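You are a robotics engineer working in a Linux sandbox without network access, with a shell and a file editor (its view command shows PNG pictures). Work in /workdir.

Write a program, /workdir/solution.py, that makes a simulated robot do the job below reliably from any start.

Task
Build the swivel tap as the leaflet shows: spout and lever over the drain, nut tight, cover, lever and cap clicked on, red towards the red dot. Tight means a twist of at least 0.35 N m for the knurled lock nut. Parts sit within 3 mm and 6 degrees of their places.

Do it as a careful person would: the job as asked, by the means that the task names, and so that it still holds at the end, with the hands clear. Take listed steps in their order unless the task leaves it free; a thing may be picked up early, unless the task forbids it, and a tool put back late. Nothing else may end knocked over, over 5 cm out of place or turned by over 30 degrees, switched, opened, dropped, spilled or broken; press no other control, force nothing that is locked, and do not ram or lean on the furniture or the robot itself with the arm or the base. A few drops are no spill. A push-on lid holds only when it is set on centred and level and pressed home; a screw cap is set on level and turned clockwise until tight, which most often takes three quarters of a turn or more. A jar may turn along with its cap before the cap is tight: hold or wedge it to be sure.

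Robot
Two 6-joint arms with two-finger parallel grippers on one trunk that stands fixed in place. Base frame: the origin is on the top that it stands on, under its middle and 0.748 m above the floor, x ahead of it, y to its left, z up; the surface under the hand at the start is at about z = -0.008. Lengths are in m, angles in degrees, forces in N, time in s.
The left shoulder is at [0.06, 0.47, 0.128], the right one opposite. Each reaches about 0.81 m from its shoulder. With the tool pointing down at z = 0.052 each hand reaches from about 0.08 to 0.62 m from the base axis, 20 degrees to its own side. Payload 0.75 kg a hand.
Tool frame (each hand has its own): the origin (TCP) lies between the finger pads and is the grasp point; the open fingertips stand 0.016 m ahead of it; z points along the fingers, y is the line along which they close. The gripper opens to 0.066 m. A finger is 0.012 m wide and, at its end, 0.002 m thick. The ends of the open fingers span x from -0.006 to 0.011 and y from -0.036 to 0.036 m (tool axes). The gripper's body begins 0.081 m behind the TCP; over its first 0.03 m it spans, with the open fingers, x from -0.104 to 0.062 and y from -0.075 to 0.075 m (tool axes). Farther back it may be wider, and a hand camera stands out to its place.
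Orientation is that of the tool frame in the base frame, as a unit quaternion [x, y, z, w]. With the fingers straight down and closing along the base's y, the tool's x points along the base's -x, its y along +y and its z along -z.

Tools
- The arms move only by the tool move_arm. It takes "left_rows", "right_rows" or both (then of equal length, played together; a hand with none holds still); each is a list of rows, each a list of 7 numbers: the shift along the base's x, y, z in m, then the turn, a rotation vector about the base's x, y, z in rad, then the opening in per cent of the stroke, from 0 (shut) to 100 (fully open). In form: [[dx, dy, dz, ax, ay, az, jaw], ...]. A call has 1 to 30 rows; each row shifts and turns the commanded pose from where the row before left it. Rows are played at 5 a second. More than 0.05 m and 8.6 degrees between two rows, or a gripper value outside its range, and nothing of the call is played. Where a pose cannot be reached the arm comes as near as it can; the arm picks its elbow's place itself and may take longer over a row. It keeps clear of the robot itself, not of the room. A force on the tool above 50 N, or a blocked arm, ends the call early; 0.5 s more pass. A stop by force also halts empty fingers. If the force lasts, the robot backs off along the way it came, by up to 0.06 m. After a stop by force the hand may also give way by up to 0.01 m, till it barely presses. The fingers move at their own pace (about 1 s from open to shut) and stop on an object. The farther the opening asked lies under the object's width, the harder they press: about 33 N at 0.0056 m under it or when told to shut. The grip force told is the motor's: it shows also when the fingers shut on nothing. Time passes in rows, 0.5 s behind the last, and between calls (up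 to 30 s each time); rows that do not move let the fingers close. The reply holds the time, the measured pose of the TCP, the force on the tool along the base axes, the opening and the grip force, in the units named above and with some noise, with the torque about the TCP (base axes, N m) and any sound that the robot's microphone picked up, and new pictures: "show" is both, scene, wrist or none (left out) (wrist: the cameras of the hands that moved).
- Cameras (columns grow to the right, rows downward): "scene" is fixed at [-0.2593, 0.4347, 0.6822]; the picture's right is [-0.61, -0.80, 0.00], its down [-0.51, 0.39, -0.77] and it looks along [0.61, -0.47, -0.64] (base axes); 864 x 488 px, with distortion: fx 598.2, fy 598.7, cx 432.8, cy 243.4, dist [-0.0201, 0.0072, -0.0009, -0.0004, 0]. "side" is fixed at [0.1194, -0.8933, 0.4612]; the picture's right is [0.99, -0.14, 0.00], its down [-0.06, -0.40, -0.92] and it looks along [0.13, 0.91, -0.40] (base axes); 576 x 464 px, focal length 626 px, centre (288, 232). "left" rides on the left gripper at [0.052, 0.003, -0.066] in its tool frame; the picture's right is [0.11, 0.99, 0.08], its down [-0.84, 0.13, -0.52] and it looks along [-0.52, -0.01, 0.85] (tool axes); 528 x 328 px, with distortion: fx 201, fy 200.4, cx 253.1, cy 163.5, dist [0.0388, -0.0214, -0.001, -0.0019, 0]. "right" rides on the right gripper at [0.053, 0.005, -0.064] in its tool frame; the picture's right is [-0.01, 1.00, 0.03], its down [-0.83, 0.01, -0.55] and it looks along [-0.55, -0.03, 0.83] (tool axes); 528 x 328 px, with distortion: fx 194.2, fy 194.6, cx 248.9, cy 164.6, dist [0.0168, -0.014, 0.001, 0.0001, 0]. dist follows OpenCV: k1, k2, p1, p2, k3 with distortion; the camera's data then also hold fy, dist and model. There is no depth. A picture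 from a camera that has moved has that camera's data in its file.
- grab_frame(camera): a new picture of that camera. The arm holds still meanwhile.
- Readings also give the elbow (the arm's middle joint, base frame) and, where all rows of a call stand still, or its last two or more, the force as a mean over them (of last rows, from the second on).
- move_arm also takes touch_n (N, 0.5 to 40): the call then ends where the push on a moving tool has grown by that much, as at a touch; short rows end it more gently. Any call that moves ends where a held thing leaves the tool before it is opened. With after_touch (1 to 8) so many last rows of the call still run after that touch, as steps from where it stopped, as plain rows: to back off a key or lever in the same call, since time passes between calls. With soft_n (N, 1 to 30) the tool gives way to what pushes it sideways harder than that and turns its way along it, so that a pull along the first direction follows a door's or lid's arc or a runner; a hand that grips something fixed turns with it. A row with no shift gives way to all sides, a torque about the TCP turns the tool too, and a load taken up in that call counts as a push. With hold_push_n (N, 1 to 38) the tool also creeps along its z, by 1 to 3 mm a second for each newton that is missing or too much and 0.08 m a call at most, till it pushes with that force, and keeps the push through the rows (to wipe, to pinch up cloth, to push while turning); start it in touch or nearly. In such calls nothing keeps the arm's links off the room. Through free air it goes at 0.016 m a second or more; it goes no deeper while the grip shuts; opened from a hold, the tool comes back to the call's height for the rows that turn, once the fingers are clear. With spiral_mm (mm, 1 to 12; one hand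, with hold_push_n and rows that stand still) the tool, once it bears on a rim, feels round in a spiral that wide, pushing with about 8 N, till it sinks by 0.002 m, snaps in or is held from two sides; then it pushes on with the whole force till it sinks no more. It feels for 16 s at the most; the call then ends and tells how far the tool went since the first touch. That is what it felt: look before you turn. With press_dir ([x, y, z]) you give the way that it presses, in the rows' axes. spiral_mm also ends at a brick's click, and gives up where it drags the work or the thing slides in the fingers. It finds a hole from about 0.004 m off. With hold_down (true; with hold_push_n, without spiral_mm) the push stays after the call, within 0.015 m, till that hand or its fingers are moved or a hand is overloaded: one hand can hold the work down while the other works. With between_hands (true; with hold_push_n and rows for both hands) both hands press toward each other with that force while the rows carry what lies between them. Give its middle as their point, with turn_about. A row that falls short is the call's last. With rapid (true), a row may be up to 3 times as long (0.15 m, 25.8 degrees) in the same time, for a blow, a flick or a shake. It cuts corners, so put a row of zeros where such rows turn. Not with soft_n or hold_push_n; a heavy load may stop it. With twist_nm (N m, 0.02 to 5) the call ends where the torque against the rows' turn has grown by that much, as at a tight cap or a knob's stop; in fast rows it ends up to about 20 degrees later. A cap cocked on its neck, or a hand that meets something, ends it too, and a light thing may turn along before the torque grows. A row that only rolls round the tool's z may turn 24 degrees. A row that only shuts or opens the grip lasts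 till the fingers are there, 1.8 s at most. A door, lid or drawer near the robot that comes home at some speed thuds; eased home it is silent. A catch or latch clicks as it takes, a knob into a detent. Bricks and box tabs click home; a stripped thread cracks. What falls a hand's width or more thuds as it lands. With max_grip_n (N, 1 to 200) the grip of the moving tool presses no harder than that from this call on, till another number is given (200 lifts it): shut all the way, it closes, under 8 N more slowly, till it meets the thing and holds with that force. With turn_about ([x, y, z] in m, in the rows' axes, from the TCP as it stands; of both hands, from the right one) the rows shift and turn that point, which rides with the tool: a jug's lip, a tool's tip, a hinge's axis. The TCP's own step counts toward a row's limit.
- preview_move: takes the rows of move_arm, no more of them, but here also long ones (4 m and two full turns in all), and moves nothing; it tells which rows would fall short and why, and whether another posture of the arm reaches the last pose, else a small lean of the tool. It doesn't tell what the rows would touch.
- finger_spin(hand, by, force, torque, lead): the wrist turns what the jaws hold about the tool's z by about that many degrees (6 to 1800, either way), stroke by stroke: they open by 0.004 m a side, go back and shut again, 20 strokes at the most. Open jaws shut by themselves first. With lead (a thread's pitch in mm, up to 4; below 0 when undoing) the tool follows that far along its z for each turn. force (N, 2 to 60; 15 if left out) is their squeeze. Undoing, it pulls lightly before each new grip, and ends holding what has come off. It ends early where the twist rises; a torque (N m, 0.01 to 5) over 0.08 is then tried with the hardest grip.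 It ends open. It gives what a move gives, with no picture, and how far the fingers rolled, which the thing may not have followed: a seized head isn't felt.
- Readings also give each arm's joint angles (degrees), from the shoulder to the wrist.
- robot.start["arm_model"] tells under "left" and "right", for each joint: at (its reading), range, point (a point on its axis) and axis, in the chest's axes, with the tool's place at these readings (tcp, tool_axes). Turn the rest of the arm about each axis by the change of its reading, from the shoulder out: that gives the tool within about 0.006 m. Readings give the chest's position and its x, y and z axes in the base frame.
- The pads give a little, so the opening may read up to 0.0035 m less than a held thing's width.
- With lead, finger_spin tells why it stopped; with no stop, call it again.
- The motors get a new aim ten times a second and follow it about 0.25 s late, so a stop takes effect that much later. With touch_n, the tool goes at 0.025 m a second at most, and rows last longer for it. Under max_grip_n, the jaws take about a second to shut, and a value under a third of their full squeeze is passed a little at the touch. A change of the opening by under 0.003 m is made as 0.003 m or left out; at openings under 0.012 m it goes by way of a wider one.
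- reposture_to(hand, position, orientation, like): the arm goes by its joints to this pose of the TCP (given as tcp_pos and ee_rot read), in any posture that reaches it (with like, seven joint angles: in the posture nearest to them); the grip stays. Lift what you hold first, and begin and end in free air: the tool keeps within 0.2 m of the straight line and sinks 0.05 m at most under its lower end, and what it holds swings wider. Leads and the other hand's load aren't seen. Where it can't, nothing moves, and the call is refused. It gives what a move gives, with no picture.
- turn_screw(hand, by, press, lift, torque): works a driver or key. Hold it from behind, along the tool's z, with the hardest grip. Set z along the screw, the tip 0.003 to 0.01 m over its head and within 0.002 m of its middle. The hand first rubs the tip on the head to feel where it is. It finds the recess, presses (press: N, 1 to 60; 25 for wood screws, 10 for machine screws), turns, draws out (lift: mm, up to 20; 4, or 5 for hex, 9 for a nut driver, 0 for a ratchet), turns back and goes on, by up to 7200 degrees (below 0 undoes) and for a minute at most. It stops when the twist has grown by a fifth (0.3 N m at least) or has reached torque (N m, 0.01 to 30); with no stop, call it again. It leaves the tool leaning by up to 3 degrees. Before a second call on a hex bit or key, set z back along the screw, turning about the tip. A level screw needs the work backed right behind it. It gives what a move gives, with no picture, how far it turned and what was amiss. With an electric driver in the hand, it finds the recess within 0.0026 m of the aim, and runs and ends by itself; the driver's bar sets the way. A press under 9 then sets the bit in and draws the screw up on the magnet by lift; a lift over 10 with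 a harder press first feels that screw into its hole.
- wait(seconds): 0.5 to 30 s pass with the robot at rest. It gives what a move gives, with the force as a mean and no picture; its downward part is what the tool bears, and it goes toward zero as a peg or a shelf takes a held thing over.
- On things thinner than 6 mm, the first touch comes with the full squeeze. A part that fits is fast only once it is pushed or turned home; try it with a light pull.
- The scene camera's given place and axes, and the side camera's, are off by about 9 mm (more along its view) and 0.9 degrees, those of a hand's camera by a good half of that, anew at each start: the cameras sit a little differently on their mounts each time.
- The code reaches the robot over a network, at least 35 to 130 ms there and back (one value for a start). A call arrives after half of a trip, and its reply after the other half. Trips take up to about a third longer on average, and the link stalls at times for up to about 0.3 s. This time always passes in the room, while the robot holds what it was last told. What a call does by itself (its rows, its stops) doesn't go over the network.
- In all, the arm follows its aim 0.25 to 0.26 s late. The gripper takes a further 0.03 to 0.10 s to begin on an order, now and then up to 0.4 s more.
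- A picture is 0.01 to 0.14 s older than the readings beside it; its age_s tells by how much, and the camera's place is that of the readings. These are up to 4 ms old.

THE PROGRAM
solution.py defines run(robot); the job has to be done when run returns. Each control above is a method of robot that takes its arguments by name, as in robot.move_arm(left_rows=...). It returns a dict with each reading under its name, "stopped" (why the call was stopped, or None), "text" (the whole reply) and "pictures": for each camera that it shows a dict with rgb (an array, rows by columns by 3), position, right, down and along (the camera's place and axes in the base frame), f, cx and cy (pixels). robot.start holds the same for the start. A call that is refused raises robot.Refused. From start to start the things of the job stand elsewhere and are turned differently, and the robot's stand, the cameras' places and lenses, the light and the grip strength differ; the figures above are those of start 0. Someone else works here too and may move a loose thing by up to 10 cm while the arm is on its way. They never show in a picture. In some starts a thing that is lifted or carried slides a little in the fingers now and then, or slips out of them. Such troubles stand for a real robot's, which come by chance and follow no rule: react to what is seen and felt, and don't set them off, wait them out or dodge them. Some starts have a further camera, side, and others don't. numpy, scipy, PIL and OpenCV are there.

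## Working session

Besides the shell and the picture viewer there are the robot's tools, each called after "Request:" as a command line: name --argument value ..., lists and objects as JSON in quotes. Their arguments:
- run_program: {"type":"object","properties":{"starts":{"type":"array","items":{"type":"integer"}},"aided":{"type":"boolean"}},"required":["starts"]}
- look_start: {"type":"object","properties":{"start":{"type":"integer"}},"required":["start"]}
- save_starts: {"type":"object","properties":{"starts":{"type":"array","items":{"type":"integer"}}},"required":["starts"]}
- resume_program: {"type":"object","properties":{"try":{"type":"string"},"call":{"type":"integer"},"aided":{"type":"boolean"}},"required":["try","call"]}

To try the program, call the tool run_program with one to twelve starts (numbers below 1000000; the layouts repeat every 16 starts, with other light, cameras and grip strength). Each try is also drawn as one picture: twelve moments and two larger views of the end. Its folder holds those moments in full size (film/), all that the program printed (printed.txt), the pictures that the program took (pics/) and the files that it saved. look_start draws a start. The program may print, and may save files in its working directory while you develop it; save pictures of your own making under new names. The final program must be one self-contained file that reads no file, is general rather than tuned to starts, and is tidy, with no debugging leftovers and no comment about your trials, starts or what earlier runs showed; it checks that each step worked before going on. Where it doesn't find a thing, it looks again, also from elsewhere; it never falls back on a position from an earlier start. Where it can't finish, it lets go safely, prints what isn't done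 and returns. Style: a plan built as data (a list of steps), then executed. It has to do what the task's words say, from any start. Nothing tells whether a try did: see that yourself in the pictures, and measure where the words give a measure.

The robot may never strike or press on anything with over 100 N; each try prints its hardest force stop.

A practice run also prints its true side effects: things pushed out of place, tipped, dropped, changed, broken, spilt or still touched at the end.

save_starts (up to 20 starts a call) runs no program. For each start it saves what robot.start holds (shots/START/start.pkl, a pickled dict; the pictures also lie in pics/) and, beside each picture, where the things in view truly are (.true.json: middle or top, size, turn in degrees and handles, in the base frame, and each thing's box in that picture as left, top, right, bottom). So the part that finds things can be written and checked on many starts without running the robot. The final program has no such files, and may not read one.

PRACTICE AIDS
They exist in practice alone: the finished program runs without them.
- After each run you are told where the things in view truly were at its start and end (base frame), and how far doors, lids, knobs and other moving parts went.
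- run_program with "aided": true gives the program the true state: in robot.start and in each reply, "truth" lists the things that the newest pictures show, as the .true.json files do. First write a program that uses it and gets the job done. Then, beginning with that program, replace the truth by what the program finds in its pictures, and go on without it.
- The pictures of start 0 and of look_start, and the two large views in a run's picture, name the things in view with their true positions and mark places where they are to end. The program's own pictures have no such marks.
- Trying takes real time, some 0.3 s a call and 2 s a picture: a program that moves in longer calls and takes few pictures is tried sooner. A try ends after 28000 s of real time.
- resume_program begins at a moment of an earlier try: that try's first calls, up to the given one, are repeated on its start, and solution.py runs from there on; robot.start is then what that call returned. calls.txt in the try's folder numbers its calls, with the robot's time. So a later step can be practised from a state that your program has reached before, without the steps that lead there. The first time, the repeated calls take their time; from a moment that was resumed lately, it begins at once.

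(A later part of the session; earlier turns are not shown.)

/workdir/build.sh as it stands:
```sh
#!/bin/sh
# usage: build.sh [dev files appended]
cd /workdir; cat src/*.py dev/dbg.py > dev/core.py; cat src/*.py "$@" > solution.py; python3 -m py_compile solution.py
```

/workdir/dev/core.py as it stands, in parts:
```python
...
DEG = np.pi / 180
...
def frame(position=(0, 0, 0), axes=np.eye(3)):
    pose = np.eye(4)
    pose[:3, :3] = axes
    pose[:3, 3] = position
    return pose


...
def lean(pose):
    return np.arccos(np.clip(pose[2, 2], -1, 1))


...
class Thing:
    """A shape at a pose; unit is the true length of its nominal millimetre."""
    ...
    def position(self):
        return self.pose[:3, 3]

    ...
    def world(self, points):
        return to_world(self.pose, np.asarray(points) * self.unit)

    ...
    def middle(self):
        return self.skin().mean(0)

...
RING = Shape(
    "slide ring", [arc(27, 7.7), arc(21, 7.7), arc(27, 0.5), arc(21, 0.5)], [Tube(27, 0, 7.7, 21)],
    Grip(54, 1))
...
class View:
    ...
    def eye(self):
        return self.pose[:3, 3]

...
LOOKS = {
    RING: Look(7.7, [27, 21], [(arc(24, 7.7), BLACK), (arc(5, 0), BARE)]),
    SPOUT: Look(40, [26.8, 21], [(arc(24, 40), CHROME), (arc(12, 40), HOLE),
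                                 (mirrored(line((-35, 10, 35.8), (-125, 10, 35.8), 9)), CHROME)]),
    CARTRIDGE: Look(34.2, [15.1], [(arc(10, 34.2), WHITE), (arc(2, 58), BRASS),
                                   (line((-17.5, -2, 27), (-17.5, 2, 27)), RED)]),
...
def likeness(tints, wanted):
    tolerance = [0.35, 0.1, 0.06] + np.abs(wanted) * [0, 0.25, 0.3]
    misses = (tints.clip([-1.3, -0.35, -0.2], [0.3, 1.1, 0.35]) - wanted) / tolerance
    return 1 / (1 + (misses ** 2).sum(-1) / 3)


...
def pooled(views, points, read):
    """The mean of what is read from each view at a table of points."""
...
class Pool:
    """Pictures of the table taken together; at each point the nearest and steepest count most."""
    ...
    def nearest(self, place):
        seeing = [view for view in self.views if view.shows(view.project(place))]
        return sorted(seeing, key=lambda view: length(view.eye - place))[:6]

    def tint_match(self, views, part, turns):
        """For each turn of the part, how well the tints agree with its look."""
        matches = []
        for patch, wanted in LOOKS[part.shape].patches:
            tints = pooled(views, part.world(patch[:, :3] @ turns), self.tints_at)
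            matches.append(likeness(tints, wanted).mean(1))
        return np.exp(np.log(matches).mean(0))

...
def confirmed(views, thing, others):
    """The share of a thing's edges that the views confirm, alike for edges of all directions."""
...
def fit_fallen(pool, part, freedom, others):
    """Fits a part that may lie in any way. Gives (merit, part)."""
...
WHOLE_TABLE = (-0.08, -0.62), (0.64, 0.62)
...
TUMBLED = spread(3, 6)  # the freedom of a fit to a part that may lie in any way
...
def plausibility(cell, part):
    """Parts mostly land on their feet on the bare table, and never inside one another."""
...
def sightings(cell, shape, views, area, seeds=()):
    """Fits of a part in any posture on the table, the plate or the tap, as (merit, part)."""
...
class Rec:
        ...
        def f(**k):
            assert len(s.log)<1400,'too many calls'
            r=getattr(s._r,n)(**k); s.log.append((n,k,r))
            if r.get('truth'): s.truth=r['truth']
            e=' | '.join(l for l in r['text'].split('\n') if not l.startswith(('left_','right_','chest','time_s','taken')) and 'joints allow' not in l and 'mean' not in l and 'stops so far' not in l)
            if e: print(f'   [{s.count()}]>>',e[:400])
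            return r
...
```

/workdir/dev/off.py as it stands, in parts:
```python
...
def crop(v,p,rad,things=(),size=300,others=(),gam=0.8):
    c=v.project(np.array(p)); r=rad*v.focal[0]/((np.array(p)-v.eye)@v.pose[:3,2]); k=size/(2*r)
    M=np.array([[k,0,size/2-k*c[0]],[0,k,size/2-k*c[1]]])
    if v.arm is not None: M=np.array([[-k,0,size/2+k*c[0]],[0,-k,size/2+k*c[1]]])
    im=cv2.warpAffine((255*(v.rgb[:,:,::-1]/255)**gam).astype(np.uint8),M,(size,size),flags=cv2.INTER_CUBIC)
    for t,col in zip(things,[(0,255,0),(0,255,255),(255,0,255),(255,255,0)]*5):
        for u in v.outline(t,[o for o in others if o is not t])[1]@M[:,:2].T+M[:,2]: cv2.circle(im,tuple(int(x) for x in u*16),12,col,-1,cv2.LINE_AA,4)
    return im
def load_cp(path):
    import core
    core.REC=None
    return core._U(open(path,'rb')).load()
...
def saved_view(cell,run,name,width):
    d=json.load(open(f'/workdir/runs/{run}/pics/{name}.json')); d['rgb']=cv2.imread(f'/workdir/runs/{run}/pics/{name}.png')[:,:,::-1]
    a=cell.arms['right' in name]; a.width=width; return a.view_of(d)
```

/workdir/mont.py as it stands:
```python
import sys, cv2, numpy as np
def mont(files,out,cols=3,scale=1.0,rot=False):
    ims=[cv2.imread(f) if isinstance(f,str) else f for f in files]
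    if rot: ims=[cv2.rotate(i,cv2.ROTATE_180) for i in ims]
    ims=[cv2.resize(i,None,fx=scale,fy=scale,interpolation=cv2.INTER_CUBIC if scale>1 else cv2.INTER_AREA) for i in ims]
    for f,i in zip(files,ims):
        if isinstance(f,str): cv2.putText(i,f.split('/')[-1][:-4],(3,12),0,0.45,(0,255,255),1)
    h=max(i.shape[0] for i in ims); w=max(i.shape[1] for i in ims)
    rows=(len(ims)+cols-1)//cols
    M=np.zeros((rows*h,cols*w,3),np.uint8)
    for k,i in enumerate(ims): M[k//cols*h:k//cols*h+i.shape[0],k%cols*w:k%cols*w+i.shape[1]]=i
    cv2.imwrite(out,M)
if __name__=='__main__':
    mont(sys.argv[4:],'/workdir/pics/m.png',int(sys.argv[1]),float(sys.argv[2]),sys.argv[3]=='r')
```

Request:
run_program --starts '[512,513,514,515,516,517,518,519,521,522,526,527]'

```text
start 512: the program ran to its end; ended at 1262 s after 624 calls; force stops 0; side effects: none; picture: runs/065_start512/film.png
truly, at the start (base frame, m): slide ring middle [0.326, 0.245, -0.004], turned 76.0 degrees; chrome spout middle [0.47, 0.144, 0.013], turned -174.0 degrees; slide ring middle [0.191, 0.221, -0.004], turned 60.0 degrees; tap cartridge middle [0.197, -0.017, 0.024], turned 19.0 degrees; knurled lock nut middle [0.23, -0.279, 0.0], turned -34.0 degrees; dome cover middle [0.325, -0.37, 0.005], turned 65.0 degrees; tap lever middle [0.403, -0.095, 0.007], turned -150.0 degrees; index cap middle [0.371, -0.249, -0.003], turned -52.0 degrees; leaflet middle [0.64, 0.093, 0.131], turned -81.0 degrees
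truly, at the end (base frame, m): slide ring middle [0.385, 0.062, 0.096], turned 86.0 degrees; chrome spout middle [0.328, 0.052, 0.07], turned -80.0 degrees; slide ring middle [0.384, 0.062, 0.044], turned -179.0 degrees; tap cartridge middle [0.383, 0.061, 0.113], turned -81.0 degrees; knurled lock nut middle [0.385, 0.061, 0.113], turned -80.0 degrees; dome cover middle [0.385, 0.061, 0.114], turned 15.0 degrees; tap lever middle [0.351, 0.055, 0.145], turned -79.0 degrees; index cap middle [0.384, 0.061, 0.16], turned -82.0 degrees; plumbing toolbox lid middle [0.58, 0.573, 0.155], turned to -0.0 degrees (shut 0.0, open 105.0); leaflet middle [0.64, 0.093, 0.131], turned -81.0 degrees
truly, parts that move: plumbing toolbox lid turns from 0 (shut) to 105 (open) degrees: -0 at the start, -0 to -0 on the way, -0 at the end
Done: find the plate and the parts.
Done: slide the first ring onto the body.
Done: slide the spout on, over the drain.
Done: slide the second ring on.
Done: set the cartridge in, its lug in the notch.
Trouble with the step 'set the lock nut on its thread': the lock nut is not where it was seen.
Done: set the lock nut on its thread.
Done: tighten the lock nut.
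Done: swing the spout over the drain.
Done: set the cover on.
Done: click the cover home.
Done: set the lever on, over the drain.
Done: click the lever home.
Done: set the cap on, red towards the red dot.
Done: click the cap home.
Done: see that the spout is still over the drain.
Done: take the hands clear.

start 513: the program ran to its end; ended at 1307 s after 640 calls; force stops 0; side effects: none; picture: runs/065_start513/film.png
truly, at the start (base frame, m): slide ring middle [0.295, 0.434, -0.002], turned 24.0 degrees; chrome spout middle [0.385, -0.091, 0.014], turned 172.0 degrees; slide ring middle [0.068, 0.179, -0.002], turned 104.0 degrees; tap cartridge middle [0.311, 0.25, 0.025], turned -107.0 degrees; knurled lock nut middle [0.23, -0.33, 0.001], turned 120.0 degrees; dome cover middle [0.113, -0.305, 0.006], turned -176.0 degrees; tap lever middle [0.438, 0.23, 0.008], turned -57.0 degrees; index cap middle [0.205, -0.036, -0.002], turned 56.0 degrees; plumbing toolbox lid middle [0.711, 0.508, 0.172], turned to -0.0 degrees (shut 0.0, open 105.0); duct tape middle [0.566, -0.433, 0.019], turned -115.0 degrees; plumbing toolbox middle [0.712, 0.508, 0.059], turned -96.0 degrees
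truly, at the end (base frame, m): slide ring middle [0.37, 0.08, 0.095], turned -149.0 degrees; chrome spout middle [0.314, 0.088, 0.069], turned -98.0 degrees; slide ring middle [0.37, 0.08, 0.044], turned -73.0 degrees; tap cartridge middle [0.368, 0.08, 0.111], turned -98.0 degrees; knurled lock nut middle [0.37, 0.08, 0.112], turned 104.0 degrees; dome cover middle [0.37, 0.08, 0.112], turned 39.0 degrees; tap lever middle [0.337, 0.084, 0.142], turned -97.0 degrees; index cap middle [0.37, 0.08, 0.157], turned -98.0 degrees; duct tape middle [0.566, -0.433, 0.019], turned -115.0 degrees
truly, parts that move: plumbing toolbox lid turns from 0 (shut) to 105 (open) degrees: -0 at the start, -0 to -0 on the way, -0 at the end
Done: find the plate and the parts.
Done: slide the first ring onto the body.
Trouble with the step 'slide the spout on, over the drain': the spout is not where it was seen.
Done: slide the spout on, over the drain.
Done: slide the second ring on.
Done: set the cartridge in, its lug in the notch.
Done: set the lock nut on its thread.
Done: tighten the lock nut.
Done: swing the spout over the drain.
Done: set the cover on.
Done: click the cover home.
Done: set the lever on, over the drain.
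Done: click the lever home.
Done: set the cap on, red towards the red dot.
Done: click the cap home.
Done: see that the spout is still over the drain.
Done: take the hands clear.

start 514: the program ran to its end; ended at 1176 s after 609 calls; force stops 0; side effects: none; picture: runs/065_start514/film.png
truly, at the start (base frame, m): slide ring middle [0.333, 0.157, -0.005], turned -50.0 degrees; chrome spout middle [0.425, 0.273, 0.01], turned 180.0 degrees; slide ring middle [0.112, 0.246, -0.005], turned 78.0 degrees; tap cartridge middle [0.407, -0.126, 0.02], turned -31.0 degrees; knurled lock nut middle [0.265, -0.295, -0.002], turned -82.0 degrees; dome cover middle [0.116, -0.216, 0.003], turned 13.0 degrees; tap lever middle [0.272, -0.116, 0.005], turned 155.0 degrees; index cap middle [0.237, -0.415, -0.004], turned -105.0 degrees; leaflet middle [0.601, -0.066, 0.121], turned -95.0 degrees; plumbing toolbox lid middle [0.683, 0.385, 0.166], turned to -0.0 degrees (shut 0.0, open 105.0)
truly, at the end (base frame, m): slide ring middle [0.35, -0.021, 0.038], turned -136.0 degrees; chrome spout middle [0.3, -0.01, 0.061], turned -103.0 degrees; slide ring middle [0.351, -0.021, 0.085], turned -160.0 degrees; tap cartridge middle [0.349, -0.021, 0.1], turned -103.0 degrees; knurled lock nut middle [0.351, -0.022, 0.101], turned -154.0 degrees; dome cover middle [0.351, -0.022, 0.101], turned 166.0 degrees; tap lever middle [0.321, -0.015, 0.129], turned -102.0 degrees; index cap middle [0.351, -0.022, 0.143], turned -102.0 degrees; plumbing toolbox lid middle [0.683, 0.385, 0.166], turned to -0.0 degrees (shut 0.0, open 105.0); duct tape middle [0.489, -0.56, 0.014], turned -136.0 degrees; leaflet middle [0.601, -0.066, 0.121], turned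 -95.0 degrees
truly, parts that move: plumbing toolbox lid turns from 0 (shut) to 105 (open) degrees: -0 at the start, -0 to -0 on the way, -0 at the end
Done: find the plate and the parts.
Done: slide the first ring onto the body.
Done: slide the spout on, over the drain.
Done: slide the second ring on.
Done: set the cartridge in, its lug in the notch.
Done: set the lock nut on its thread.
Done: tighten the lock nut.
Done: swing the spout over the drain.
Done: set the cover on.
Done: click the cover home.
Done: set the lever on, over the drain.
Done: click the lever home.
Done: set the cap on, red towards the red dot.
Done: click the cap home.
Done: see that the spout is still over the drain.
Done: take the hands clear.

start 515: the program ran to its end; ended at 1261 s after 584 calls; force stops 0; side effects: none; picture: runs/065_start515/film.png
truly, at the start (base frame, m): slide ring middle [0.087, 0.131, -0.003], turned -87.0 degrees; chrome spout middle [0.255, 0.269, 0.015], turned 82.0 degrees; slide ring middle [0.122, 0.328, -0.003], turned 150.0 degrees; tap cartridge middle [0.085, 0.048, 0.025], turned 111.0 degrees; knurled lock nut middle [0.096, -0.2, 0.001], turned 50.0 degrees; dome cover middle [0.297, -0.337, 0.006], turned -138.0 degrees; tap lever middle [0.233, -0.233, 0.008], turned 33.0 degrees; index cap middle [0.166, -0.314, -0.002], turned 146.0 degrees; leaflet middle [0.549, -0.109, 0.131], turned -81.0 degrees
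truly, at the end (base frame, m): slide ring middle [0.317, -0.017, 0.046], turned -17.0 degrees; chrome spout middle [0.259, -0.012, 0.072], turned -95.0 degrees; slide ring middle [0.316, -0.017, 0.098], turned 10.0 degrees; tap cartridge middle [0.315, -0.017, 0.115], turned -97.0 degrees; knurled lock nut middle [0.317, -0.017, 0.116], turned -124.0 degrees; dome cover middle [0.317, -0.017, 0.116], turned 127.0 degrees; tap lever middle [0.283, -0.013, 0.148], turned -97.0 degrees; index cap middle [0.317, -0.017, 0.163], turned -95.0 degrees; plumbing toolbox lid middle [0.616, 0.42, 0.171], turned to -0.0 degrees (shut 0.0, open 105.0); leaflet middle [0.549, -0.109, 0.131], turned -81.0 degrees; plumbing toolbox middle [0.617, 0.42, 0.059], turned -89.0 degrees
truly, parts that move: plumbing toolbox lid turns from 0 (shut) to 105 (open) degrees: -0 at the start, -0 to -0 on the way, -0 at the end
Done: find the plate and the parts.
Done: slide the first ring onto the body.
Done: slide the spout on, over the drain.
Done: slide the second ring on.
Done: set the cartridge in, its lug in the notch.
Done: set the lock nut on its thread.
Done: tighten the lock nut.
Done: swing the spout over the drain.
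Done: set the cover on.
Done: click the cover home.
Trouble with the step 'set the lever on, over the drain': the lever is not where it was seen.
Done: set the lever on, over the drain.
Done: click the lever home.
Done: set the cap on, red towards the red dot.
Done: click the cap home.
Done: see that the spout is still over the drain.
Done: take the hands clear.

start 516: the program ran to its end; ended at 1278 s after 603 calls; force stops 0; side effects: none; picture: runs/065_start516/film.png
truly, at the start (base frame, m): slide ring middle [0.157, -0.034, 0.001], turned 33.0 degrees; chrome spout middle [0.234, 0.309, 0.016], turned 168.0 degrees; slide ring middle [0.319, 0.325, 0.001], turned 128.0 degrees; tap cartridge middle [0.478, 0.081, 0.025], turned 133.0 degrees; knurled lock nut middle [0.375, -0.282, 0.004], turned -115.0 degrees; dome cover middle [0.322, -0.098, 0.008], turned -18.0 degrees; tap lever middle [0.402, 0.156, 0.01], turned -36.0 degrees; index cap middle [0.139, -0.089, 0.001], turned -19.0 degrees; leaflet middle [0.658, -0.009, 0.138], turned -92.0 degrees
truly, at the end (base frame, m): slide ring middle [0.403, 0.043, 0.088], turned -121.0 degrees; chrome spout middle [0.353, 0.047, 0.065], turned -94.0 degrees; slide ring middle [0.403, 0.044, 0.043], turned -118.0 degrees; tap cartridge middle [0.402, 0.044, 0.102], turned -95.0 degrees; knurled lock nut middle [0.403, 0.044, 0.103], turned 128.0 degrees; dome cover middle [0.403, 0.044, 0.103], turned 7.0 degrees; tap lever middle [0.374, 0.046, 0.13], turned -94.0 degrees; index cap middle [0.403, 0.044, 0.143], turned -96.0 degrees
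truly, parts that move: plumbing toolbox lid turns from 0 (shut) to 105 (open) degrees: -0 at the start, -0 to -0 on the way, -0 at the end
Done: find the plate and the parts.
Done: slide the first ring onto the body.
Done: slide the spout on, over the drain.
Done: slide the second ring on.
Done: set the cartridge in, its lug in the notch.
Done: set the lock nut on its thread.
Done: tighten the lock nut.
Done: swing the spout over the drain.
Done: set the cover on.
Done: click the cover home.
Trouble with the step 'set the lever on, over the drain': the lever is not where it was seen.
Done: set the lever on, over the drain.
Done: click the lever home.
Done: set the cap on, red towards the red dot.
Done: click the cap home.
Done: see that the spout is still over the drain.
Done: take the hands clear.

start 517: the program ran to its end; ended at 2548 s after 774 calls; force stops 0; side effects: none; picture: runs/065_start517/film.png
truly, at the start (base frame, m): slide ring middle [0.152, 0.122, -0.005], turned 60.0 degrees; chrome spout middle [0.262, 0.389, 0.011], turned -34.0 degrees; slide ring middle [0.383, 0.17, -0.005], turned 20.0 degrees; tap cartridge middle [0.379, -0.092, 0.02], turned 33.0 degrees; knurled lock nut middle [0.261, -0.361, -0.001], turned 80.0 degrees; dome cover middle [0.225, -0.127, 0.003], turned -137.0 degrees; tap lever middle [0.35, -0.177, 0.005], turned 75.0 degrees; index cap middle [0.517, -0.189, -0.004], turned -154.0 degrees; leaflet middle [0.64, 0.067, 0.12], turned -89.0 degrees
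truly, at the end (base frame, m): slide ring middle [0.278, 0.003, 0.006], turned 125.0 degrees; chrome spout middle [0.316, 0.018, 0.06], turned -89.0 degrees; slide ring middle [0.366, 0.018, 0.038], turned 93.0 degrees; tap cartridge middle [0.379, -0.092, 0.02], turned 33.0 degrees; knurled lock nut middle [0.261, -0.361, -0.001], turned 80.0 degrees; dome cover middle [0.225, -0.127, 0.003], turned -137.0 degrees; tap lever middle [0.35, -0.177, 0.005], turned 75.0 degrees; index cap middle [0.517, -0.189, -0.004], turned -154.0 degrees; plumbing toolbox lid middle [0.622, 0.501, 0.148], turned to -0.0 degrees (shut 0.0, open 105.0)
truly, parts that move: plumbing toolbox lid turns from 0 (shut) to 105 (open) degrees: -0 at the start, -0 to -0 on the way, -0 at the end
Done: find the plate and the parts.
Trouble with the step 'slide the first ring onto the body': stopped in row 22 (left hand): the held thing left the tool; the commanded pose is now the measured one.
Done: slide the first ring onto the body.
Trouble with the step 'slide the spout on, over the drain': the spout is not where it was seen.
Done: slide the spout on, over the drain.
Trouble with the step 'slide the second ring on': the slide ring is not to be seen on the table.
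Trouble with the step 'slide the second ring on': the slide ring is not to be seen on the table.
Trouble with the step 'slide the second ring on': the slide ring is not to be seen on the table.
Trouble with the step 'slide the second ring on': the slide ring is not to be seen on the table.
Trouble with the step 'slide the second ring on': the slide ring is not to be seen on the table.
Trouble with the step 'slide the second ring on': the slide ring is not to be seen on the table.
Not done: slide the second ring on; set the cartridge in, its lug in the notch; set the lock nut on its thread; tighten the lock nut; swing the spout over the drain; set the cover on; click the cover home; set the lever on, over the drain; click the lever home; set the cap on, red towards the red dot; click the cap home; see that the spout is still over the drain

start 518: the program ran to its end; ended at 1357 s after 654 calls; force stops 0; side effects: none; picture: runs/065_start518/film.png
truly, at the start (base frame, m): slide ring middle [0.241, 0.352, -0.004], turned 91.0 degrees; chrome spout middle [0.396, 0.451, 0.012], turned 89.0 degrees; slide ring middle [0.43, 0.321, -0.004], turned -74.0 degrees; tap cartridge middle [0.162, -0.094, 0.023], turned 114.0 degrees; knurled lock nut middle [0.229, -0.284, 0.0], turned 61.0 degrees; dome cover middle [0.439, -0.255, 0.005], turned -103.0 degrees; tap lever middle [0.32, 0.238, 0.006], turned -31.0 degrees; index cap middle [0.333, 0.006, -0.003], turned -8.0 degrees; plumbing toolbox lid middle [0.608, 0.622, 0.173], turned to -0.0 degrees (shut 0.0, open 105.0); leaflet middle [0.627, 0.145, 0.13], turned -85.0 degrees; plumbing toolbox middle [0.609, 0.622, 0.059], turned -82.0 degrees
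truly, at the end (base frame, m): slide ring middle [0.375, 0.125, 0.042], turned -145.0 degrees; chrome spout middle [0.321, 0.119, 0.066], turned -84.0 degrees; slide ring middle [0.374, 0.125, 0.09], turned -60.0 degrees; tap cartridge middle [0.373, 0.125, 0.106], turned -84.0 degrees; knurled lock nut middle [0.374, 0.125, 0.107], turned 145.0 degrees; dome cover middle [0.374, 0.125, 0.107], turned -70.0 degrees; tap lever middle [0.343, 0.121, 0.136], turned -84.0 degrees; index cap middle [0.374, 0.125, 0.15], turned -83.0 degrees; leaflet middle [0.627, 0.145, 0.13], turned -85.0 degrees
truly, parts that move: plumbing toolbox lid turns from 0 (shut) to 105 (open) degrees: -0 at the start, -0 to -0 on the way, -0 at the end
Done: find the plate and the parts.
Done: slide the first ring onto the body.
Done: slide the spout on, over the drain.
Trouble with the step 'slide the second ring on': the slide ring is not where it was seen.
Done: slide the second ring on.
Done: set the cartridge in, its lug in the notch.
Done: set the lock nut on its thread.
Done: tighten the lock nut.
Done: swing the spout over the drain.
Done: set the cover on.
Done: click the cover home.
Done: set the lever on, over the drain.
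Done: click the lever home.
Done: set the cap on, red towards the red dot.
Done: click the cap home.
Done: see that the spout is still over the drain.
Done: take the hands clear.

start 519: the program ran to its end; ended at 1433 s after 694 calls; force stops 0; side effects: none; picture: runs/065_start519/film.png
truly, at the start (base frame, m): slide ring middle [0.397, 0.024, -0.004], turned -178.0 degrees; chrome spout middle [0.278, 0.315, 0.012], turned -13.0 degrees; slide ring middle [0.039, 0.285, -0.004], turned -24.0 degrees; tap cartridge middle [0.293, -0.056, 0.021], turned -111.0 degrees; knurled lock nut middle [0.273, -0.177, -0.001], turned -94.0 degrees; dome cover middle [0.352, -0.368, 0.004], turned 136.0 degrees; tap lever middle [0.363, -0.132, 0.006], turned -110.0 degrees; index cap middle [0.098, -0.213, -0.003], turned -48.0 degrees; leaflet middle [0.588, -0.016, 0.119], turned -98.0 degrees; plumbing toolbox lid middle [0.578, 0.479, 0.154], turned to -0.0 degrees (shut 0.0, open 105.0)
truly, at the end (base frame, m): 
truly, parts that move: plumbing toolbox lid turns from 0 (shut) to 105 (open) degrees: -0 at the start, -0 to -0 on the way, -0 at the end
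Done: find the plate and the parts.
Trouble with the step 'slide the first ring onto the body': the slide ring has slid to the very tips of the fingers.
Done: slide the first ring onto the body.
Done: slide the spout on, over the drain.
Trouble with the step 'slide the second ring on': the slide ring is not where it was seen.
Done: slide the second ring on.
Done: set the cartridge in, its lug in the notch.
Done: set the lock nut on its thread.
Done: tighten the lock nut.
Done: swing the spout over the drain.
Done: set the cover on.
Done: click the cover home.
Done: set the lever on, over the drain.
Done: click the lever home.
Done: set the cap on, red towards the red dot.
Done: click the cap home.
Done: see that the spout is still over the drain.
Done: take the hands clear.

start 521: the program ran to its end; ended at 1124 s after 562 calls; force stops 0; side effects: none; picture: runs/065_start521/film.png
truly, at the start (base frame, m): slide ring middle [0.092, 0.206, -0.001], turned -88.0 degrees; chrome spout middle [0.435, 0.197, 0.014], turned 131.0 degrees; slide ring middle [0.306, 0.462, -0.001], turned -20.0 degrees; tap cartridge middle [0.142, -0.206, 0.024], turned 15.0 degrees; knurled lock nut middle [0.352, -0.087, 0.002], turned -102.0 degrees; dome cover middle [0.111, 0.073, 0.007], turned 96.0 degrees; tap lever middle [0.282, -0.087, 0.008], turned -22.0 degrees; index cap middle [0.215, -0.22, -0.001], turned -92.0 degrees; duct tape middle [0.543, -0.482, 0.019], turned -66.0 degrees; plumbing toolbox lid middle [0.743, 0.436, 0.162], turned to -0.0 degrees (shut 0.0, open 105.0)
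truly, at the end (base frame, m): slide ring middle [0.35, 0.046, 0.092], turned 122.0 degrees; chrome spout middle [0.298, 0.06, 0.067], turned -106.0 degrees; slide ring middle [0.35, 0.046, 0.043], turned 148.0 degrees; tap cartridge middle [0.348, 0.046, 0.107], turned -105.0 degrees; knurled lock nut middle [0.35, 0.046, 0.108], turned -133.0 degrees; dome cover middle [0.35, 0.046, 0.108], turned -173.0 degrees; tap lever middle [0.319, 0.054, 0.137], turned -105.0 degrees; index cap middle [0.35, 0.045, 0.151], turned -103.0 degrees; duct tape middle [0.543, -0.482, 0.019], turned -66.0 degrees
truly, parts that move: plumbing toolbox lid turns from 0 (shut) to 105 (open) degrees: -0 at the start, -0 to -0 on the way, -0 at the end
Done: find the plate and the parts.
Done: slide the first ring onto the body.
Done: slide the spout on, over the drain.
Done: slide the second ring on.
Done: set the cartridge in, its lug in the notch.
Done: set the lock nut on its thread.
Done: tighten the lock nut.
Done: swing the spout over the drain.
Done: set the cover on.
Done: click the cover home.
Done: set the lever on, over the drain.
Done: click the lever home.
Done: set the cap on, red towards the red dot.
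Done: click the cap home.
Done: see that the spout is still over the drain.
Done: take the hands clear.

start 522: the program ran to its end; ended at 1167 s after 579 calls; force stops 0; side effects: none; picture: runs/065_start522/film.png
truly, at the start (base frame, m): slide ring middle [0.186, 0.22, -0.005], turned 97.0 degrees; chrome spout middle [0.416, 0.19, 0.01], turned -88.0 degrees; slide ring middle [0.348, 0.388, -0.005], turned -43.0 degrees; tap cartridge middle [0.106, -0.229, 0.02], turned 123.0 degrees; knurled lock nut middle [0.298, -0.164, -0.001], turned 41.0 degrees; dome cover middle [0.289, -0.239, 0.003], turned 167.0 degrees; tap lever middle [0.388, -0.297, 0.005], turned 77.0 degrees; index cap middle [0.2, -0.189, -0.004], turned -71.0 degrees; leaflet middle [0.594, -0.092, 0.126], turned -100.0 degrees
truly, at the end (base frame, m): 
truly, parts that move: plumbing toolbox lid turns from 0 (shut) to 105 (open) degrees: -0 at the start, -0 to -0 on the way, -0 at the end
Done: find the plate and the parts.
Done: slide the first ring onto the body.
Done: slide the spout on, over the drain.
Done: slide the second ring on.
Done: set the cartridge in, its lug in the notch.
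Done: set the lock nut on its thread.
Done: tighten the lock nut.
Done: swing the spout over the drain.
Done: set the cover on.
Done: click the cover home.
Done: set the lever on, over the drain.
Done: click the lever home.
Done: set the cap on, red towards the red dot.
Done: click the cap home.
Done: see that the spout is still over the drain.
Done: take the hands clear.

start 526: the program ran to its end; ended at 1161 s after 562 calls; force stops 0; side effects: none; picture: runs/065_start526/film.png
truly, at the start (base frame, m): slide ring middle [0.27, 0.302, 0.001], turned 94.0 degrees; chrome spout middle [0.218, 0.174, 0.017], turned 82.0 degrees; slide ring middle [0.136, 0.056, 0.001], turned -43.0 degrees; tap cartridge middle [0.261, -0.322, 0.027], turned 85.0 degrees; knurled lock nut middle [0.209, -0.283, 0.004], turned 178.0 degrees; dome cover middle [0.194, -0.17, 0.009], turned 54.0 degrees; tap lever middle [0.347, -0.206, 0.011], turned -50.0 degrees; index cap middle [0.286, -0.355, 0.001], turned 126.0 degrees; leaflet middle [0.572, -0.017, 0.137], turned -87.0 degrees; plumbing toolbox lid middle [0.519, 0.441, 0.167], turned to -0.0 degrees (shut 0.0, open 105.0); plumbing toolbox middle [0.52, 0.441, 0.059], turned -92.0 degrees
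truly, at the end (base frame, m): slide ring middle [0.317, -0.047, 0.096], turned 176.0 degrees; chrome spout middle [0.262, -0.054, 0.071], turned -83.0 degrees; slide ring middle [0.317, -0.048, 0.047], turned -157.0 degrees; tap cartridge middle [0.315, -0.048, 0.112], turned -81.0 degrees; knurled lock nut middle [0.317, -0.048, 0.113], turned -113.0 degrees; dome cover middle [0.317, -0.048, 0.113], turned -44.0 degrees; tap lever middle [0.285, -0.051, 0.143], turned -83.0 degrees; index cap middle [0.317, -0.048, 0.157], turned -83.0 degrees; plumbing toolbox lid middle [0.519, 0.441, 0.167], turned to -0.0 degrees (shut 0.0, open 105.0); plumbing toolbox middle [0.52, 0.441, 0.059], turned -92.0 degrees; leaflet middle [0.572, -0.017, 0.137], turned -87.0 degrees
truly, parts that move: plumbing toolbox lid turns from 0 (shut) to 105 (open) degrees: -0 at the start, -0 to -0 on the way, -0 at the end
Done: find the plate and the parts.
Done: slide the first ring onto the body.
Done: slide the spout on, over the drain.
Done: slide the second ring on.
Done: set the cartridge in, its lug in the notch.
Done: set the lock nut on its thread.
Done: tighten the lock nut.
Done: swing the spout over the drain.
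Done: set the cover on.
Done: click the cover home.
Done: set the lever on, over the drain.
Done: click the lever home.
Done: set the cap on, red towards the red dot.
Done: click the cap home.
Done: see that the spout is still over the drain.
Done: take the hands clear.

start 527: the program ran to its end; ended at 1191 s after 584 calls; force stops 1, the hardest at 51 N; side effects: none; picture: runs/065_start527/film.png
truly, at the start (base frame, m): slide ring middle [0.34, 0.222, -0.004], turned 51.0 degrees; chrome spout middle [0.433, -0.168, 0.013], turned -64.0 degrees; slide ring middle [0.096, 0.203, -0.004], turned -16.0 degrees; tap cartridge middle [0.374, -0.08, 0.024], turned -133.0 degrees; knurled lock nut middle [0.302, -0.302, 0.0], turned 36.0 degrees; dome cover middle [0.235, -0.191, 0.005], turned 170.0 degrees; tap lever middle [0.291, 0.392, 0.007], turned -19.0 degrees; index cap middle [0.031, -0.157, -0.003], turned 87.0 degrees; plumbing toolbox lid middle [0.491, 0.578, 0.162], turned to -0.0 degrees (shut 0.0, open 105.0); leaflet middle [0.567, 0.141, 0.125], turned -80.0 degrees
truly, at the end (base frame, m): slide ring middle [0.291, 0.068, 0.094], turned 134.0 degrees; chrome spout middle [0.236, 0.057, 0.068], turned -80.0 degrees; slide ring middle [0.291, 0.068, 0.044], turned -157.0 degrees; tap cartridge middle [0.29, 0.067, 0.111], turned -80.0 degrees; knurled lock nut middle [0.292, 0.068, 0.111], turned -86.0 degrees; dome cover middle [0.292, 0.068, 0.112], turned 78.0 degrees; tap lever middle [0.259, 0.062, 0.143], turned -81.0 degrees; index cap middle [0.291, 0.068, 0.157], turned -80.0 degrees; plumbing toolbox lid middle [0.491, 0.578, 0.162], turned to -0.0 degrees (shut 0.0, open 105.0); leaflet middle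 [0.567, 0.141, 0.125], turned -80.0 degrees; plumbing toolbox middle [0.492, 0.578, 0.055], turned -79.0 degrees
truly, parts that move: plumbing toolbox lid turns from 0 (shut) to 105 (open) degrees: -0 at the start, -0 to -0 on the way, -0 at the end
Done: find the plate and the parts.
Done: slide the first ring onto the body.
Done: slide the spout on, over the drain.
Done: slide the second ring on.
Done: set the cartridge in, its lug in the notch.
Done: set the lock nut on its thread.
Done: tighten the lock nut.
Done: swing the spout over the drain.
Done: set the cover on.
Done: click the cover home.
Done: set the lever on, over the drain.
Done: click the lever home.
Done: set the cap on, red towards the red dot.
Done: click the cap home.
Done: see that the spout is still over the drain.
Done: take the hands clear.
```

View /workdir/runs/065_start517/film.png

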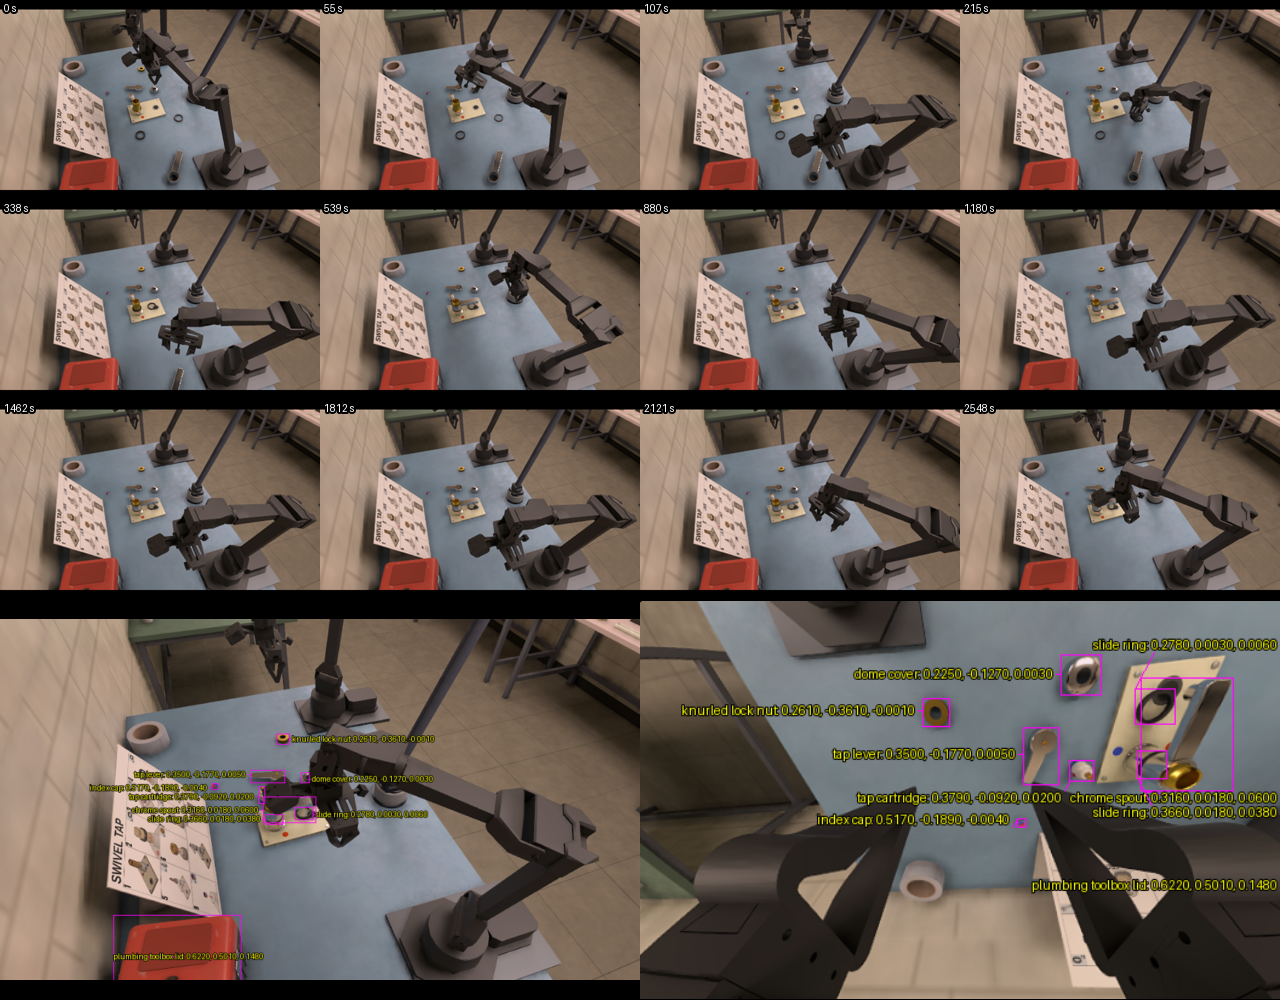

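```bash
cd /workdir && ./build.sh dev/dbg.py dev/h.py && printf 'LAST=4\nATTEMPTS=2\n' >> solution.py; ls runs/065_start517/pics/*.png | sed 's/.*\///;s/.png//' | awk -F_ '$1>170 && $1<330' | tr '\n' ' '
```

```text
176_left 178_left 180_left 183_left 185_left 187_left 189_left 193_left 195_left 200_left 205_left 206_right 234_left 235_right 238_left 239_right 245_left 247_left 249_left 251_left 254_left 256_left 259_right 261_right 263_right 266_right 268_right 270_right 274_left 276_left 278_left 280_left 284_left 286_left 288_left 290_left 296_right 298_right 300_right 303_right 307_right 309_right 312_left 314_left 316_left 318_left 322_left 325_right 327_right 329_right 
```

Request:
run_program --starts '[517]' --aided true

```text
start 517: the program ran to its end; ended at 493 s after 229 calls; force stops 0; side effects: none; picture: runs/066_start517/film.png
truly, at the start (base frame, m): slide ring middle [0.152, 0.122, -0.005], turned 60.0 degrees; chrome spout middle [0.262, 0.389, 0.011], turned -34.0 degrees; slide ring middle [0.383, 0.17, -0.005], turned 20.0 degrees; tap cartridge middle [0.379, -0.092, 0.02], turned 33.0 degrees; knurled lock nut middle [0.261, -0.361, -0.001], turned 80.0 degrees; dome cover middle [0.225, -0.127, 0.003], turned -137.0 degrees; tap lever middle [0.35, -0.177, 0.005], turned 75.0 degrees; index cap middle [0.517, -0.189, -0.004], turned -154.0 degrees; leaflet middle [0.64, 0.067, 0.12], turned -89.0 degrees
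truly, at the end (base frame, m): slide ring middle [0.366, 0.019, 0.084], turned 64.0 degrees; chrome spout middle [0.316, 0.017, 0.06], turned -88.0 degrees; slide ring middle [0.367, 0.019, 0.038], turned 22.0 degrees; tap cartridge middle [0.379, -0.092, 0.02], turned 33.0 degrees; knurled lock nut middle [0.261, -0.361, -0.001], turned 80.0 degrees; dome cover middle [0.225, -0.127, 0.003], turned -137.0 degrees; tap lever middle [0.35, -0.177, 0.005], turned 75.0 degrees; index cap middle [0.517, -0.189, -0.004], turned -154.0 degrees; leaflet middle [0.64, 0.067, 0.12], turned -89.0 degrees
truly, parts that move: plumbing toolbox lid turns from 0 (shut) to 105 (open) degrees: -0 at the start, -0 to -0 on the way, -0 at the end
TROUBLE 69 the slide ring is not where it was seen
calls 228 t 317
   TRUE ring z34.9, spout z39.1 a-1 t2, ring z82.7 t2
```

```bash
cd /workdir/dev && ls ../runs/066_start517/*.pkl; cat > t85.py <<'E'
from off import *
import core,sys
from core import *
print=__import__('builtins').print
cp=sorted(glob.glob('../runs/066_start517/cp_*.pkl'),key=lambda f:int(f.split('_')[-1][:-4]))[-1]
c=load_cp(cp)[0]; c.loose=[p for p in c.loose if p.shape is not RING]
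names='245_left 247_left 249_left 251_left 254_left 256_left 259_right 261_right 263_right 266_right 268_right 270_right'.split()
views=[saved_view(c,'065_start517',n,0.066) for n in names]
true=Thing(RING,frame((0.278,0.003,c.plate.position[2])),c.plate.unit)
S=sightings(c,RING,views,WHOLE_TABLE)
for m,p in S[:9]: print(round(m,3),p.middle.round(3),round(lean(p.pose)/DEG),round(plausibility(c,p),2))
pool=Pool(views)
m,p=fit_fallen(pool,true,TUMBLED,c.things); V=pool.nearest(p.middle)
print('true',m,p.position,lean(p.pose)/DEG,plausibility(c,p),confirmed(V,p,c.things),pool.tint_match(V,p,np.eye(3)[None]))
for patch,w in LOOKS[RING].patches: t=pooled(V,p.world(patch[None,:,:3]),pool.tints_at); print(t.mean((0,1)),likeness(t,w).mean())
mont([crop(v,p.middle,0.06,[p],others=c.things,size=220) for v in V],'../pics/m.png',6)
E
timeout 400 python3 t85.py
```

```text
../runs/066_start517/cp_121.pkl
../runs/066_start517/cp_167.pkl
../runs/066_start517/cp_67.pkl
../runs/066_start517/drop_184.pkl
../runs/066_start517/rec.pkl
0.412 [0.277 0.004 0.005] 1 0.73
0.407 [0.277 0.004 0.006] 2 0.73
0.377 [0.278 0.004 0.007] 6 0.72
0.292 [ 0.046 -0.028  0.024] 94 0.9
0.275 [0.278 0.004 0.008] 7 0.72
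0.257 [ 0.175 -0.462  0.017] 92 1.0
0.215 [0.278 0.002 0.004] 9 0.68
0.187 [ 0.149 -0.602 -0.005] 0 1.04
0.176 [0.097 0.588 0.024] 88 0.89
true 0.5457924195627325 [0.2774 0.0037 0.0026] 1.486729609611303 0.7264639044563074 0.7817318890122522 [0.5413]
[-0.7446  0.3123  0.0066] 0.6961869171820787
[ 0.0048  0.2894 -0.0255] 0.4208221220693036
```

View /workdir/pics/m.png

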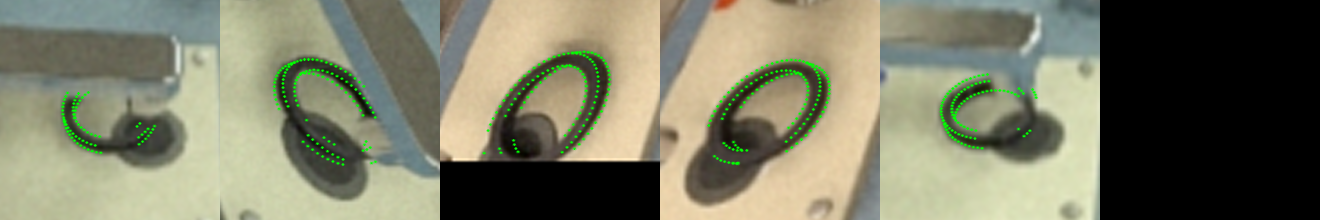

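```bash
cd /workdir && cp release_065.py solution.py && wc -l solution.py src/*.py && ls runs | tail -20
```

```text
  2494 solution.py
   123 src/10_geometry.py
   304 src/20_shapes.py
   238 src/30_vision.py
   235 src/40_arm.py
    64 src/50_calib.py
    38 src/55_table.py
   158 src/57_finding.py
    88 src/58_tumbled.py
   214 src/60_cell.py
   126 src/65_search.py
   114 src/70_grasps.py
   154 src/75_picking.py
   135 src/77_righting.py
    76 src/78_spout.py
   215 src/80_handling.py
    73 src/82_click.py
    83 src/85_nut.py
    88 src/90_plan.py
  5020 total
062_start509
062_start510
062_start511
063_start500
063_start510
063_start511
064_start500
065_start512
065_start513
065_start514
065_start515
065_start516
065_start517
065_start518
065_start519
065_start521
065_start522
065_start526
065_start527
066_start517
```

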